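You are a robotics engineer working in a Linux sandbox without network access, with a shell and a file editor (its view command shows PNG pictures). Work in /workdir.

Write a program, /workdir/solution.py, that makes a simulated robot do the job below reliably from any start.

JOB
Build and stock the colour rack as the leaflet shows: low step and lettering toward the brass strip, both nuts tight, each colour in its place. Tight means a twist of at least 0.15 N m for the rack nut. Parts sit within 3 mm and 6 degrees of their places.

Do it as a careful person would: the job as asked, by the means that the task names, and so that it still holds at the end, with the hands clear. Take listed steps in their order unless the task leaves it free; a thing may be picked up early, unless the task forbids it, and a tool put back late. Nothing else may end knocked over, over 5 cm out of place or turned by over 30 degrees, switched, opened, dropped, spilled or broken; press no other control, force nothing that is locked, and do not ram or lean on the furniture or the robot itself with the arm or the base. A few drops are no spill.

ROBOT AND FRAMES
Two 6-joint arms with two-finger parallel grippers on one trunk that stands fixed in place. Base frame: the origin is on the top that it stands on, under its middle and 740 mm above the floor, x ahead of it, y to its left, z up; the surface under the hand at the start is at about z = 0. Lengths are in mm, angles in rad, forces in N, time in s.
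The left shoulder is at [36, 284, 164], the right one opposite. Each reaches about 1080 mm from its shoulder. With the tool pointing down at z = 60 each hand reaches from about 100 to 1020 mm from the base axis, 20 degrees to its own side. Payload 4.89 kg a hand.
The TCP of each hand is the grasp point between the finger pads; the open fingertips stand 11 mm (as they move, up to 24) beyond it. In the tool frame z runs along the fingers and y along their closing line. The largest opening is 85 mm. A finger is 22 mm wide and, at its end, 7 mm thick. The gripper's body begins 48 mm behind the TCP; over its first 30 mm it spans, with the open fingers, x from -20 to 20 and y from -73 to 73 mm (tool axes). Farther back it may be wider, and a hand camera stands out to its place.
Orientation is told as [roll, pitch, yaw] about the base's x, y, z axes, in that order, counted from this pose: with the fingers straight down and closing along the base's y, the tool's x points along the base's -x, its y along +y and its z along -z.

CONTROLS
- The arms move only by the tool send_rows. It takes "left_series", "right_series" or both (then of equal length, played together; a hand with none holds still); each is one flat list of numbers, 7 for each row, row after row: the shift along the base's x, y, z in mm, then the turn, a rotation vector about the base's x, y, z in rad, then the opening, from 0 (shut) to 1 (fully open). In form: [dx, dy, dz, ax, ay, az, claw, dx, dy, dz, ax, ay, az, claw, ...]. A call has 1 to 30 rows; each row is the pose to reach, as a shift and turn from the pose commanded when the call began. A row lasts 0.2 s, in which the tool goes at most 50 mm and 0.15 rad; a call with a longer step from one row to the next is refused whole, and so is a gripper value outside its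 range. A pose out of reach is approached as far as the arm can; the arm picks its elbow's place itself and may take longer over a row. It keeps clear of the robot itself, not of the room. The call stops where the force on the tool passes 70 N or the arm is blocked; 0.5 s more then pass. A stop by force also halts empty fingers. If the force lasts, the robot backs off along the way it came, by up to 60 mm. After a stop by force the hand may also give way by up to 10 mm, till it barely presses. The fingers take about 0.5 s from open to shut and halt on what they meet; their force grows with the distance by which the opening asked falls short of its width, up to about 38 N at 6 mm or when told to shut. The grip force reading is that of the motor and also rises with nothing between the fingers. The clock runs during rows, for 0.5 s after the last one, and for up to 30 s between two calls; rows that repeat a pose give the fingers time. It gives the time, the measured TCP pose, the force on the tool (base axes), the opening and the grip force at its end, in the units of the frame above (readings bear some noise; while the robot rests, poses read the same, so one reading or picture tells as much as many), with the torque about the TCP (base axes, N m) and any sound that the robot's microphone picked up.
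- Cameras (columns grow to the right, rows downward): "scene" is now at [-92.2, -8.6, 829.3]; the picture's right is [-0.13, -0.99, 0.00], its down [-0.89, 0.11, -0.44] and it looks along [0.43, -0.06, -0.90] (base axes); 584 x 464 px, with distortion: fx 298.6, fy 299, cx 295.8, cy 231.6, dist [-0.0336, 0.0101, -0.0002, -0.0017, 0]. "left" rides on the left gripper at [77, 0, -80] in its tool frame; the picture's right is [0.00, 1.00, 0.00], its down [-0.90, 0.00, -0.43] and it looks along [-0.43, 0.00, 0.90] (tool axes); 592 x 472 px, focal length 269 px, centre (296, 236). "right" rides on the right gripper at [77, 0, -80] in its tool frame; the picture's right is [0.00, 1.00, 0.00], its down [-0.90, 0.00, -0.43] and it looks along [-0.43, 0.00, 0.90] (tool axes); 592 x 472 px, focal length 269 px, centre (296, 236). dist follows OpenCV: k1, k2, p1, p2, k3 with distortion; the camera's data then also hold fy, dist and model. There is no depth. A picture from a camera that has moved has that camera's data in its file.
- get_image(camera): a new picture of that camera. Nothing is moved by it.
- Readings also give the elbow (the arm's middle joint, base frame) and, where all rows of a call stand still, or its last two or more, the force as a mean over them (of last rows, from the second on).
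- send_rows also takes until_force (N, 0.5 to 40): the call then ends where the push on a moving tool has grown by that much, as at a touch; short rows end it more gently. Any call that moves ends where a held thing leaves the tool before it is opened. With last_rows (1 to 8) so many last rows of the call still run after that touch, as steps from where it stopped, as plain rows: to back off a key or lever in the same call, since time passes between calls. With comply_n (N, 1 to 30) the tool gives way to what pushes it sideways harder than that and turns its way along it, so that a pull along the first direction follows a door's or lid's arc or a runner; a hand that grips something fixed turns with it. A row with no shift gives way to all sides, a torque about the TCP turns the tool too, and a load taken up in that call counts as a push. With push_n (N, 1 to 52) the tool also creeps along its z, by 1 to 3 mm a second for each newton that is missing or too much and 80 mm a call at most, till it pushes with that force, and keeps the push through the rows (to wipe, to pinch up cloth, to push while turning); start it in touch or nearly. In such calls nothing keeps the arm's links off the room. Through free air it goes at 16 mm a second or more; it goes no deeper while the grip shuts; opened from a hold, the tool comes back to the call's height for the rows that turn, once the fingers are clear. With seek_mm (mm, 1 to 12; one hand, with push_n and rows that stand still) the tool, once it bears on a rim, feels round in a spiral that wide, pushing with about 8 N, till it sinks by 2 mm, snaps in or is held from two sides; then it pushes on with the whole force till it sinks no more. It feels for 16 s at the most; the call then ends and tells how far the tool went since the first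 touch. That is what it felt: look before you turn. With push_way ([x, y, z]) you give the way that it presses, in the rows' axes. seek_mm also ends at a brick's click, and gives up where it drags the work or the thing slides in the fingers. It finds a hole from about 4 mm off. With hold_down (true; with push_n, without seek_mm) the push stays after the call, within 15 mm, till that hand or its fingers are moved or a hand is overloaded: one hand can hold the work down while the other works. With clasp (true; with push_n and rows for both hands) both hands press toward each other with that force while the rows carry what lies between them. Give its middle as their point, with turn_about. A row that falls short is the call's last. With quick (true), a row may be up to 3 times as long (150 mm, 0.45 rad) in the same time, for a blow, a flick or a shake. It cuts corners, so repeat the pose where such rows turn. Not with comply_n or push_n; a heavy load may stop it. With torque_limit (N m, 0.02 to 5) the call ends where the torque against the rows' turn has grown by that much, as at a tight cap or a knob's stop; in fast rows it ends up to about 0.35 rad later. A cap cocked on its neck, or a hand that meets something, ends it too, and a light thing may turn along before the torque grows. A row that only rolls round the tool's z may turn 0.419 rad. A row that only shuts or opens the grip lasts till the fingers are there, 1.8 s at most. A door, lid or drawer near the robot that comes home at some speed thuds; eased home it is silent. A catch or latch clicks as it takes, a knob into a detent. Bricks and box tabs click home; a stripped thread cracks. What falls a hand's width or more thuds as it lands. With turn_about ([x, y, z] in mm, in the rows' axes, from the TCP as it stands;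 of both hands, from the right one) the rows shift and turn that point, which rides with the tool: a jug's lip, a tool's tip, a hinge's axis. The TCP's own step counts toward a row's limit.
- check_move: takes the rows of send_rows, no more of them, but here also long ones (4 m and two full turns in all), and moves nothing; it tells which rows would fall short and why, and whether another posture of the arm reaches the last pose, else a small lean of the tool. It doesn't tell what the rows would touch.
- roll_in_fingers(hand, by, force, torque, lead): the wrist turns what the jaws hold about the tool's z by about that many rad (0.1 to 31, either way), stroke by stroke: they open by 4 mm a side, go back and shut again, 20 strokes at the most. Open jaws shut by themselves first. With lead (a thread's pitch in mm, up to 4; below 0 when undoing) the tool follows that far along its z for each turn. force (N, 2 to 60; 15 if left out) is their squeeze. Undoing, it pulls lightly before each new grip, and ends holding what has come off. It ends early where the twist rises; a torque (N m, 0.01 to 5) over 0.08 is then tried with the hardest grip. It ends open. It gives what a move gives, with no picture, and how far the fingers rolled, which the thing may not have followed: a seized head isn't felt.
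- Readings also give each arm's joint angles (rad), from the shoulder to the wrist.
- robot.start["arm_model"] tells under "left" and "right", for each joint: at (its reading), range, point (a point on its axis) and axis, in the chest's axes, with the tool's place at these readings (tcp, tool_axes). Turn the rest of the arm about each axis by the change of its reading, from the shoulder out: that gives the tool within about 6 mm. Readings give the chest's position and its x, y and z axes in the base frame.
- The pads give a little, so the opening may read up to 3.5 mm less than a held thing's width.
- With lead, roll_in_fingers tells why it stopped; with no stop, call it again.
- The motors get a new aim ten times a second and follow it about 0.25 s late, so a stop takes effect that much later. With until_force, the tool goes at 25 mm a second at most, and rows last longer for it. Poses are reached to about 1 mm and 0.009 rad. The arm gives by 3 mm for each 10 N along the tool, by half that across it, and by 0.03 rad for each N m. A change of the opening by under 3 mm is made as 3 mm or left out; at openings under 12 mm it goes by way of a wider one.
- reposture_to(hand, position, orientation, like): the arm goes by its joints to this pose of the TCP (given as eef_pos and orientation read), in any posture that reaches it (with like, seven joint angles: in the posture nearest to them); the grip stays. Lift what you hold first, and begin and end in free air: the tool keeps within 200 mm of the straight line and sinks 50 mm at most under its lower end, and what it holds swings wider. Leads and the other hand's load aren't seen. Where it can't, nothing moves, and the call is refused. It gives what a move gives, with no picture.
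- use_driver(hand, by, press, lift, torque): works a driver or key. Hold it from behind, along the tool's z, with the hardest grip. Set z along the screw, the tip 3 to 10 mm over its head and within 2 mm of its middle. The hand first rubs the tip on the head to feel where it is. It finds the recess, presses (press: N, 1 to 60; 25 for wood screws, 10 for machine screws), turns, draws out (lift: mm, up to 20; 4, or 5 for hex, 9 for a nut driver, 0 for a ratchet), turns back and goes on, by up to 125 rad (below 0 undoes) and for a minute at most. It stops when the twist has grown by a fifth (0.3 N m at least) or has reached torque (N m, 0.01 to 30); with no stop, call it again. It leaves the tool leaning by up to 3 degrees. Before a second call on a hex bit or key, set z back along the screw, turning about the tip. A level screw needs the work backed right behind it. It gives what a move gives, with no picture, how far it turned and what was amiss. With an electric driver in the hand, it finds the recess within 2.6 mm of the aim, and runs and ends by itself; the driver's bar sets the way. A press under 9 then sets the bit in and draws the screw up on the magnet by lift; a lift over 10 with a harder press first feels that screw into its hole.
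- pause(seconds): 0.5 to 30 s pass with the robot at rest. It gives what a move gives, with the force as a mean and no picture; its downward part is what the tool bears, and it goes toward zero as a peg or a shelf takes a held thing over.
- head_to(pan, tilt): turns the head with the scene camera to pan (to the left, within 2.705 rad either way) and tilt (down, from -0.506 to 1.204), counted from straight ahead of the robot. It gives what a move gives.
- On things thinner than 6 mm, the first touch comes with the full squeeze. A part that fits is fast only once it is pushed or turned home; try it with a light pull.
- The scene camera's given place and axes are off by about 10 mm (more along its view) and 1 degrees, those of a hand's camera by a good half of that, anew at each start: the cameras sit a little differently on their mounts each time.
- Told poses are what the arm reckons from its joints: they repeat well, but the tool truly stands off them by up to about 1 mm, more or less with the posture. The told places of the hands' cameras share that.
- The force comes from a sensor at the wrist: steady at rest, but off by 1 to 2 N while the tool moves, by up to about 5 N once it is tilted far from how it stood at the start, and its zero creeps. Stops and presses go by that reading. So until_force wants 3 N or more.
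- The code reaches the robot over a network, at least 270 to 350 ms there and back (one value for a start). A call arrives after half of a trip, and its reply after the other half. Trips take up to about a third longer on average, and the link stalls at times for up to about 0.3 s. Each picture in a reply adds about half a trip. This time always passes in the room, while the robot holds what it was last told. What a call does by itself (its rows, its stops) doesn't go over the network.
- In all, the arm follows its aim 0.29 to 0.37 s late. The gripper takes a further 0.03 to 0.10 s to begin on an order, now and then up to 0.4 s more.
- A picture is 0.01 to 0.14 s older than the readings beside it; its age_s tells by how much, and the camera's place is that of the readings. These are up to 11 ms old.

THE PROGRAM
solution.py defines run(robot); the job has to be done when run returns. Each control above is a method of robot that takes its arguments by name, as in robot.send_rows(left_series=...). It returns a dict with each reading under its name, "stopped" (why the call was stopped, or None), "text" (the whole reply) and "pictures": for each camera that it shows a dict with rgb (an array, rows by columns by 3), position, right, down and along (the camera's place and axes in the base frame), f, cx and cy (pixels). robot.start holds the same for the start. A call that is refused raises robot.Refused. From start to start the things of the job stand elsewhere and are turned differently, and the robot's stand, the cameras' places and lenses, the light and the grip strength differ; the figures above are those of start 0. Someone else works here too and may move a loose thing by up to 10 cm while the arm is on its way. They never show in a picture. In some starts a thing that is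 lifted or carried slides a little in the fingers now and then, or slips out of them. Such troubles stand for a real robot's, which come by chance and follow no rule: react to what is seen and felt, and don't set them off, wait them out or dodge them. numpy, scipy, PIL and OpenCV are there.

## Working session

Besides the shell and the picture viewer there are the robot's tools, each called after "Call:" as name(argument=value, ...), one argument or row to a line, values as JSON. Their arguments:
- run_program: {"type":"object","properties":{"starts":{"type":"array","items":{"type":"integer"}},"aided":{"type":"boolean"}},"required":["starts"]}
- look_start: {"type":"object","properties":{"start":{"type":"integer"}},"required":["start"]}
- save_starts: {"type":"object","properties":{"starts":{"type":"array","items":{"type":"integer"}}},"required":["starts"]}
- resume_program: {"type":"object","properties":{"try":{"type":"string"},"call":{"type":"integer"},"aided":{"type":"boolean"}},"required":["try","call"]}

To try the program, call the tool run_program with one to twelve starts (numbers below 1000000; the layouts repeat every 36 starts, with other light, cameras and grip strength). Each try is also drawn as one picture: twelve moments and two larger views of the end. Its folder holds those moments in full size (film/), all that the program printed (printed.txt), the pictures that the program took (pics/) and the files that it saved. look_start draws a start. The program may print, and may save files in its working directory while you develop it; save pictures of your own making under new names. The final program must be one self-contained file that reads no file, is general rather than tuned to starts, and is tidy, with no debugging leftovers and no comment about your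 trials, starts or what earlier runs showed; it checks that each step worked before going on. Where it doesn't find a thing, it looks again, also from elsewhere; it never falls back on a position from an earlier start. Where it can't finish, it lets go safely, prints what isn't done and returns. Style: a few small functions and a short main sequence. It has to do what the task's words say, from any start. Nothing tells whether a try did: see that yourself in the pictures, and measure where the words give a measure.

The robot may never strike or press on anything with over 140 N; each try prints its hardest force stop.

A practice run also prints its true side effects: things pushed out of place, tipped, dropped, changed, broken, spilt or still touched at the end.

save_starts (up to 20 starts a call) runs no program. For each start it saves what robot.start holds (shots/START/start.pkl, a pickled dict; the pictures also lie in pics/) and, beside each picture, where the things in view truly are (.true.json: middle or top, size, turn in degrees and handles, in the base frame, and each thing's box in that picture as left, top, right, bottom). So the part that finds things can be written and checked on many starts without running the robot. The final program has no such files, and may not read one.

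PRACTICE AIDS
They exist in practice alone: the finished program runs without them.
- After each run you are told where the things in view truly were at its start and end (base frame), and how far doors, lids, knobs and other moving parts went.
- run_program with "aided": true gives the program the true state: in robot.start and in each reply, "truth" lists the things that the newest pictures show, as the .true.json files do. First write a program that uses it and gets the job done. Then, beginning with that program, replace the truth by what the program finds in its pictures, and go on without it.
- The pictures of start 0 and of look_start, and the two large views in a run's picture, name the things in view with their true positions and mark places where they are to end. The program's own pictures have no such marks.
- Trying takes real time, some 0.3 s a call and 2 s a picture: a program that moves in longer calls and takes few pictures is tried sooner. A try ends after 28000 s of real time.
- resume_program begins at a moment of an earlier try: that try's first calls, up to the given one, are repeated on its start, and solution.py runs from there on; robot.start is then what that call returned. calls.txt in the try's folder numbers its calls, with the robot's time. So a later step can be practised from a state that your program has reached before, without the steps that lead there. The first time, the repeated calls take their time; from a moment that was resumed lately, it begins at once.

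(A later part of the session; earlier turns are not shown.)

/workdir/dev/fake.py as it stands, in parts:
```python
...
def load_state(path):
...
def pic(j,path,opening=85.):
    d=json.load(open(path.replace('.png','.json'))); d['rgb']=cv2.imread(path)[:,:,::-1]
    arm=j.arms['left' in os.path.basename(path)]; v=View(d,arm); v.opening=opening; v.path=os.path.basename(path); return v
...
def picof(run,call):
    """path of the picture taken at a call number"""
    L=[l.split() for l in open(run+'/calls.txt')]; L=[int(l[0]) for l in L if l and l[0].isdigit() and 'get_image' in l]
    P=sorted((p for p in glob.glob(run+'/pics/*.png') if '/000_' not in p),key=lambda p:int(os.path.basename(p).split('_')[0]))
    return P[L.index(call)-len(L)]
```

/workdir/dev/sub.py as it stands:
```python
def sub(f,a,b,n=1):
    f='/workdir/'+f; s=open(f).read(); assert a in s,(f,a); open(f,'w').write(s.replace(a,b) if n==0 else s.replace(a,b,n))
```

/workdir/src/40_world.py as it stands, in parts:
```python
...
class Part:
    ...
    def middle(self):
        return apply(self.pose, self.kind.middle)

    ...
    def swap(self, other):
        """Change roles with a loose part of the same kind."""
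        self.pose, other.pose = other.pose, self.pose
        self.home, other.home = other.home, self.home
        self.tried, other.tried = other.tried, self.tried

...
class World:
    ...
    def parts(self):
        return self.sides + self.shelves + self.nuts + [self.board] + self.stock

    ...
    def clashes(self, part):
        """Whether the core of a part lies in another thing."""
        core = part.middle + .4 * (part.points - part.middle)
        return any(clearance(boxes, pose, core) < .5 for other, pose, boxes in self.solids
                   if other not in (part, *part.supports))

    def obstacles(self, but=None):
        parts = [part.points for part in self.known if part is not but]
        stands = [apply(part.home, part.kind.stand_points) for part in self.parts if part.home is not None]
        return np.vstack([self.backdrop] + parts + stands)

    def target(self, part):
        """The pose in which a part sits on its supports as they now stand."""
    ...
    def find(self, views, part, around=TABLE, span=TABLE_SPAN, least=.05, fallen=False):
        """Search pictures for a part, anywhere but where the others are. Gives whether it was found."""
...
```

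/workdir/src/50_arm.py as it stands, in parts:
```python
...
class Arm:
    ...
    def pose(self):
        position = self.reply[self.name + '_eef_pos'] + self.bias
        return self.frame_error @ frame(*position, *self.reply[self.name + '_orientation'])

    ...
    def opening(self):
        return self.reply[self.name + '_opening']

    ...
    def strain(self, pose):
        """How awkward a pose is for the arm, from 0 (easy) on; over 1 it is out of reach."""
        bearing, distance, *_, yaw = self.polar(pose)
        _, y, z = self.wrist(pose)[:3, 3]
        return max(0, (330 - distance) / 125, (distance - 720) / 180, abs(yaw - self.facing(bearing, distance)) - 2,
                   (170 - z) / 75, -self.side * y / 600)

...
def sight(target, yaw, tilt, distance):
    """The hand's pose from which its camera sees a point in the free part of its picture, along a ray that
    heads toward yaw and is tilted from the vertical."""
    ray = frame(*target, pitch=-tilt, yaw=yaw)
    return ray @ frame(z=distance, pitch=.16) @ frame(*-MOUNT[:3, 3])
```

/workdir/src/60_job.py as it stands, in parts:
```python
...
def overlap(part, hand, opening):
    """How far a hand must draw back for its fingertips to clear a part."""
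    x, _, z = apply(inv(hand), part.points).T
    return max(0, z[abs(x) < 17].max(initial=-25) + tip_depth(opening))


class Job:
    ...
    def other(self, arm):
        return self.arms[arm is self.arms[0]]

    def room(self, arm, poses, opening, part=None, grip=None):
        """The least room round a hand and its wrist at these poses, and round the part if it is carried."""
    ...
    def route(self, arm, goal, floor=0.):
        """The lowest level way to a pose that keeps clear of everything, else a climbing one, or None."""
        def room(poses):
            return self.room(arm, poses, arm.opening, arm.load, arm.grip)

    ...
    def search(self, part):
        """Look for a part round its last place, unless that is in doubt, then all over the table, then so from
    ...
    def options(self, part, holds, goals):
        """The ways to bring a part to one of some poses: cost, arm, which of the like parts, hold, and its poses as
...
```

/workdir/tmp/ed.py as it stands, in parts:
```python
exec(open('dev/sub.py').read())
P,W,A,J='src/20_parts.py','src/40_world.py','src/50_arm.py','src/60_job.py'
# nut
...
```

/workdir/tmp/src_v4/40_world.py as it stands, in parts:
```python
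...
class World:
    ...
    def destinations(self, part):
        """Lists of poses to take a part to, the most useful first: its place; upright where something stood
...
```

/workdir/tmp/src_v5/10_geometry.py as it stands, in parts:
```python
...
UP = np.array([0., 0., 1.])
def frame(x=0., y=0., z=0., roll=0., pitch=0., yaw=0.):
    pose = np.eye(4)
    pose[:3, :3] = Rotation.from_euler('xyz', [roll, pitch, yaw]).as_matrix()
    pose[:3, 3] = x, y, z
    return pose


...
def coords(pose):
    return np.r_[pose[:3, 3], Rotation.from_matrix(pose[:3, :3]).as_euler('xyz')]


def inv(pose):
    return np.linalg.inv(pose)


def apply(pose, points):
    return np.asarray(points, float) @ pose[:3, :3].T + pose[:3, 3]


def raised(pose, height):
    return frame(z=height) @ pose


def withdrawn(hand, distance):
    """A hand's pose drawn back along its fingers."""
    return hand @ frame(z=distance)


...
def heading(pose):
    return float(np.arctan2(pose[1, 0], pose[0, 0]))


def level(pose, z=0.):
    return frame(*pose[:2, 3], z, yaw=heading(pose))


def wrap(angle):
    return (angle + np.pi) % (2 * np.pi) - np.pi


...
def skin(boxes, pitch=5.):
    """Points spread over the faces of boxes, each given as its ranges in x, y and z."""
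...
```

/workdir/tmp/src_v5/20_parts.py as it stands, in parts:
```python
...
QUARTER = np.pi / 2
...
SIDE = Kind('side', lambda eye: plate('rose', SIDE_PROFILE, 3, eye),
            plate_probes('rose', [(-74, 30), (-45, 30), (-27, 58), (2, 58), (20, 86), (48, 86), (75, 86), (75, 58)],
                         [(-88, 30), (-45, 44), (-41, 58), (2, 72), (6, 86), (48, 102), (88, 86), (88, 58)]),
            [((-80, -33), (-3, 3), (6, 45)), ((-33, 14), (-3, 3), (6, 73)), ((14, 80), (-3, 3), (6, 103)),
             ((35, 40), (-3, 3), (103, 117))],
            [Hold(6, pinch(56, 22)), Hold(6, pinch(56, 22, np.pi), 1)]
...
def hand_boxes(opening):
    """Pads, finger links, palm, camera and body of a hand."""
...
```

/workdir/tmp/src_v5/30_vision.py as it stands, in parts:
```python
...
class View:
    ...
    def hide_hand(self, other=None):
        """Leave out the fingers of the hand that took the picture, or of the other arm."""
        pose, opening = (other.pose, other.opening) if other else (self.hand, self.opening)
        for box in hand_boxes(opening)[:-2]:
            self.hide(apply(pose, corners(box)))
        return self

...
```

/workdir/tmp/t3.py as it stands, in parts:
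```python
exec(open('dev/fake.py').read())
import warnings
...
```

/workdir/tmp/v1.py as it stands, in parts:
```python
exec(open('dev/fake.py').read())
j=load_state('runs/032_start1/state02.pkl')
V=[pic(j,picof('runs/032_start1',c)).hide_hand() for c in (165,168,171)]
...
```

```bash
cd /workdir && python3 - <<'EOF'
exec(open('dev/sub.py').read())
sub('src/40_world.py','''core = part.middle + .4 * (part.points - part.middle)''','''core = part.middle + .4 * (part.points - part.middle) + 3 * UP''')
EOF
cat > tmp/t4.py <<'EOF'
exec(open('dev/fake.py').read())
j=load_state('runs/032_start1/state02.pkl'); w=j.world
for a in j.arms: a.aim=a.parking
V=[pic(j,picof('runs/032_start1',c)).hide_hand() for c in (165,168,171)]
p=w.shelves[0]; q=min(w.shelves,key=lambda s:np.hypot(*(s.pose[:2,3]-(367,-367)))); p.swap(q); w.spots=[level(p.pose)]; p.pose=frame(330,-280,240)
t=time.time(); print(w.find(V,p,frame(330,-280,20),(190,190),.12,True),coords(p.pose),time.time()-t)
t=time.time(); [j.room(j.arms[0],[frame(300,0,200)]*3,85) for _ in range(100)]; print('room ms',(time.time()-t)*10)
t=time.time(); [skin(hand_boxes(85),12.) for _ in range(100)]; print('skin ms',(time.time()-t)*10)
t=time.time(); [w.obstacles() for _ in range(100)]; print('obst ms',(time.time()-t)*10,len(w.obstacles()))
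for dest in j.destinations(p):
    t=time.time(); O=sorted(j.options(p,*dest),key=lambda o:o[0]); print(len(dest[1]),len(O),'%.1fs'%(time.time()-t))
    for c,arm,loose,hold,start,goal in O[:5]: print('  %.2f'%c,arm.name,coords(start@hold.pose),coords(goal@hold.pose),coords(goal)[:3])
for c,arm,loose,hold,start,goal in O[:3]:
  for a in j.arms: a.aim=a.parking; a.load=None; a.reply=dict(a.reply); a.reply[a.name+'_opening']=85
  arm.load=p; arm.aim=goal@hold.pose; p.pose=goal; arm.reply[arm.name+'_opening']=44
  for dest in j.destinations(p):
    t=time.time(); O=sorted(j.options(p,*dest),key=lambda o:o[0]); print(len(dest[1]),len(O),'%.1fs'%(time.time()-t))
    for c,a,loose,h,start,g in O[:3]:
        grasp=start@h.pose; over=raised(withdrawn(grasp,overlap(p,grasp,10)+40),40)
        print('  %.2f'%c,a.name,coords(grasp),coords(g@h.pose),j.room(a,[grasp],55,p),j.route(a,over) is not None)
    if O: break
EOF
python3 tmp/t4.py; python3 tmp/t3.py
```

```text
True [ 234.412 -310.702   11.       3.142    0.      -0.83 ] 3.024930000305176
room ms 11.191318035125732
skin ms 0.49605369567871094
obst ms 0.45507192611694336 36794
1 0 0.2s
1 0 0.2s
2 4 0.3s
  17.37 right [ 256.648 -335.037   23.744   -0.       0.921   -0.831] [320.    -12.744 322.965  -0.     -0.65    1.571] [320.   0. 290.]
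  17.88 right [ 256.648 -335.037   23.744   -0.       0.921   -0.831] [320.     12.744 322.965  -0.     -0.65   -1.571] [320.   0. 290.]
  18.30 right [ 254.551 -332.742   25.899    0.      -0.65     2.311] [320.    -14.899 319.856   0.      0.921  -1.571] [320.   0. 290.]
  18.54 right [ 254.551 -332.742   25.899    0.      -0.65     2.311] [320.     14.899 319.856   0.      0.921   1.571] [320.   0. 290.]
1 3 0.2s
  15.97 left [320.     23.744 282.965   0.     -0.65   -1.571] [ 346.622 -180.849   61.891    0.       0.921   -1.559] 13.888649375567118 True
  17.99 left [320.     25.899 279.856  -0.      0.921   1.571] [ 346.585 -177.741   64.045    0.      -0.65     1.583] 23.575978057234153 True
  19.76 left [320.     26.199 259.856  -0.      0.921   1.571] [ 346.346 -157.742   64.345    0.      -0.65     1.583] 28.0 True
1 2 0.2s
  18.02 left [320.    -26.199 259.856  -0.      0.921  -1.571] [ 346.346 -157.742   64.345    0.      -0.65     1.583] 28.0 False
  18.34 left [320.    -25.899 279.856  -0.      0.921  -1.571] [ 346.585 -177.741   64.045    0.      -0.65     1.583] 23.575978057234146 False
1 1 0.2s
  17.96 left [320.     23.744 282.965   0.     -0.65   -1.571] [ 346.622 -180.849   61.891    0.       0.921   -1.559] 15.049455784493645 True
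027 red bottle     True 1.9s err [ 0.   0.5 -0.8] tilt 95/93 z 13.2 | 0.90 [-0. -0.  1.] 90
runs/027_start4/drop09.pkl no truth
runs/027_start4/drop10.pkl no truth
runs/027_start4/drop11.pkl no truth
027 black jar      True 1.7s err [0.1 0.4 0. ] tilt 90/90 z 15.0 | 0.88 [-0.2  0.6  0. ] 90
027 beige jar      True 1.3s err [-0.8  0.1  0.3] tilt 103/76 z 62.3 | 0.89 [-1.1 -0.3  0.3] 101
027 yellow jar     True 1.4s err [-0.  -0.5  0. ] tilt 90/90 z 64.0 | 0.96 [-0.7 -0.3  0. ] 90
028 side           True 3.1s err [0.4 0.5 0. ] tilt 90/90 z 21.0 | 0.84 [0.7 0.5 0. ] 90
028 side           True 4.3s err [0.6 0.4 0. ] tilt 87/90 z 21.0 | 0.98 [0.1 0.4 0. ] 90
029 shelf          True 3.8s err [ 0.1  0.2 -0.5] tilt 180/180 z 5.5 | 0.99 [ 0.2  0.3 -0.5] 180
runs/030_start4/drop05.pkl no truth
runs/030_start4/drop06.pkl no truth
030 back board     False 3.1s err [  4.   -2.6 124.5] tilt 1/24 z 183.5 <sys>:0: UserWarning: Gimbal lock detected. Setting third angle to zero since it is not possible to uniquely determine all angles.
```

```bash
cd /workdir && cat > tmp/t15.py <<'EOF'
exec(open('dev/fake.py').read())
import re
for run in sorted(glob.glob('runs/038_*')+glob.glob('runs/048_*')):
    out=[]
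    for i in (0,1,7):
        f=f'{run}/state{i:02d}.pkl'
        if not os.path.exists(f): continue
        log=open(run+'/log.txt').read(); m=re.search(r'==== part %d .*?plan (\w+) hand .*?goal \[(.*?)\]'%i,log,re.S)
        j=load_state(f); w=j.world; p=w.parts[i]; arm=j.arms[m[1]=='left']; other=j.other(arm); other.aim=other.parking
        kind=p.kind; goal=frame(*map(float,m[2].split())); hold=min(kind.holds[:2],key=lambda h:abs(wrap(heading(w.target(p)@h.pose)-heading(goal))))
        aside=frame(y=-22*np.sign(p.place[1,3])*(kind is SIDE))
        arm.aim=raised(w.target(p)@aside@hold.pose,kind.entry+20); arm.load=p; arm.grip=inv(hold.pose); p.pose=arm.aim@arm.grip
        arm.reply=dict(arm.reply); arm.reply[arm.name+'_opening']=5
        plate=p.pose; middle=apply(plate,(0,0,45)); ahead=np.arctan2(*(middle[:2]-other.base)[::-1])
        yaws=[heading(arm.aim)+side+turn for side in (-QUARTER,QUARTER) for turn in (0,-.4,.4)]
        yaws.sort(key=lambda yaw: abs(wrap(yaw-ahead))+2*abs(np.cos(yaw-heading(plate))))
        poses=[sight(middle,yaw,slant,distance) for slant,distance in ((.9,290),(.7,330)) for yaw in yaws]
        s=''.join('s' if other.strain(q)>=1 else 'r' if j.room(other,[q],85)<=15 else 'Y' if j.route(other,q) else 'w' for q in poses)
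        out.append(f'{i}:{arm.name[0]} {s}')
    print(run[5:],*out,flush=True)
EOF
time python3 tmp/t15.py
```

```text
038_start10 0:l YYYrrrYYYrrr 1:r YYYsssYYYsss 7:r rrsrrsrrrrrs
038_start11 0:l YYYrrrYYYrrr 1:l YYYrrrYYYrrr 7:r rYrrrsrrrrrr
038_start12 0:l YYYrrrYYYrrr 1:l YYrrYrYYrrYr 7:r rrrrrsrrrrrs
038_start13 0:l YYYrrrYYYrrr 1:r YYYsssYYYsss 7:r rYrsrsrrrsrs
038_start14 0:l YYYrrrYYYrrr 1:l YYrYrrYYrYrr
038_start15 0:l YYYrrrYYYrrr 1:l YYrYrrYYrYrr 7:r rYrrrsrrrrrr
038_start16 0:l YYYrrrYYYrrr 1:r YYYsrsYYYrrs 7:r rYrrrsrrrrrr
038_start17 0:l YYYrrrYYYrrr 1:l YsYrrrYYYrrr 7:r rYrrrsrrrrrs
038_start18 0:l YYYrrrYYYrrr 1:l YYrrYrYYrrYr
038_start19 0:l YYYsrsYYYrrr 1:l YYYrrrYYYrrr 7:r rwrrrsrwrrrs
038_start8 0:l YYYrrrYYYrrr 1:r YYYsssYYYsss 7:r rrrsrsrrrsrs
038_start9 0:l YYYrrrYYYrrr 1:l YYYrrrYYYrrr 7:r rYrrrsrrrrrr
048_start14 0:l YYYrrrYYYrrr 1:l YYrYrrYYrYrr 7:r rwrrrrrrrrrr
048_start18 0:l YYYrrrYYYrrr 1:l YYrrYrYYrrYr 7:r rrrrrsrrrrrs
048_start19 0:l YYYsrsYYYrrr 1:l YYYrrrYYYrrr 7:r rwrrrsrwrrrs
048_start20 0:l YYYrrrYYYrrr 1:l YsYrrrYYYrrr 7:r rYrrrsrrrrrr
048_start21 0:l YYYrrrYYYrrr 1:l YsYrrrYsYrrr 7:r rYrrrsrrrrrr
048_start22 0:l YYYrrrYYYrrr 1:l YYYrrrYYYrrr 7:r rYrrrrrrrrrr
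048_start23 0:l YYYrrsYYYrrr 1:l YYYrrrYYYrrr 7:r rwrrrsrwrrrs
048_start3 0:l YYYrrrYYYrrr 1:l YsYrrrYYYrrr 7:r rYrrrsrrrrrr
048_start5 0:l YYYrrrYYYrrr 1:l YYrYrrYYrYrr 7:r rYrrrrrrrrrr
048_start6 0:l YYYrrrYYYrrr 1:l YYYrrrYYYrrr 7:r rwrrrrrrrrYr
real	1m24.367s
user	1m16.001s
sys	0m8.504s
```

```bash
cd /workdir && wc -l src/*.py && cat tmp/t15.py
```

```text
  129 src/10_geometry.py
  271 src/20_parts.py
  269 src/30_vision.py
  296 src/40_world.py
  182 src/50_arm.py
  562 src/60_job.py
 1709 total
exec(open('dev/fake.py').read())
import re
for run in sorted(glob.glob('runs/038_*')+glob.glob('runs/048_*')):
    out=[]
    for i in (0,1,7):
        f=f'{run}/state{i:02d}.pkl'
        if not os.path.exists(f): continue
        log=open(run+'/log.txt').read(); m=re.search(r'==== part %d .*?plan (\w+) hand .*?goal \[(.*?)\]'%i,log,re.S)
        j=load_state(f); w=j.world; p=w.parts[i]; arm=j.arms[m[1]=='left']; other=j.other(arm); other.aim=other.parking
        kind=p.kind; goal=frame(*map(float,m[2].split())); hold=min(kind.holds[:2],key=lambda h:abs(wrap(heading(w.target(p)@h.pose)-heading(goal))))
        aside=frame(y=-22*np.sign(p.place[1,3])*(kind is SIDE))
        arm.aim=raised(w.target(p)@aside@hold.pose,kind.entry+20); arm.load=p; arm.grip=inv(hold.pose); p.pose=arm.aim@arm.grip
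        arm.reply=dict(arm.reply); arm.reply[arm.name+'_opening']=5
        plate=p.pose; middle=apply(plate,(0,0,45)); ahead=np.arctan2(*(middle[:2]-other.base)[::-1])
        yaws=[heading(arm.aim)+side+turn for side in (-QUARTER,QUARTER) for turn in (0,-.4,.4)]
        yaws.sort(key=lambda yaw: abs(wrap(yaw-ahead))+2*abs(np.cos(yaw-heading(plate))))
        poses=[sight(middle,yaw,slant,distance) for slant,distance in ((.9,290),(.7,330)) for yaw in yaws]
        s=''.join('s' if other.strain(q)>=1 else 'r' if j.room(other,[q],85)<=15 else 'Y' if j.route(other,q) else 'w' for q in poses)
        out.append(f'{i}:{arm.name[0]} {s}')
    print(run[5:],*out,flush=True)
```

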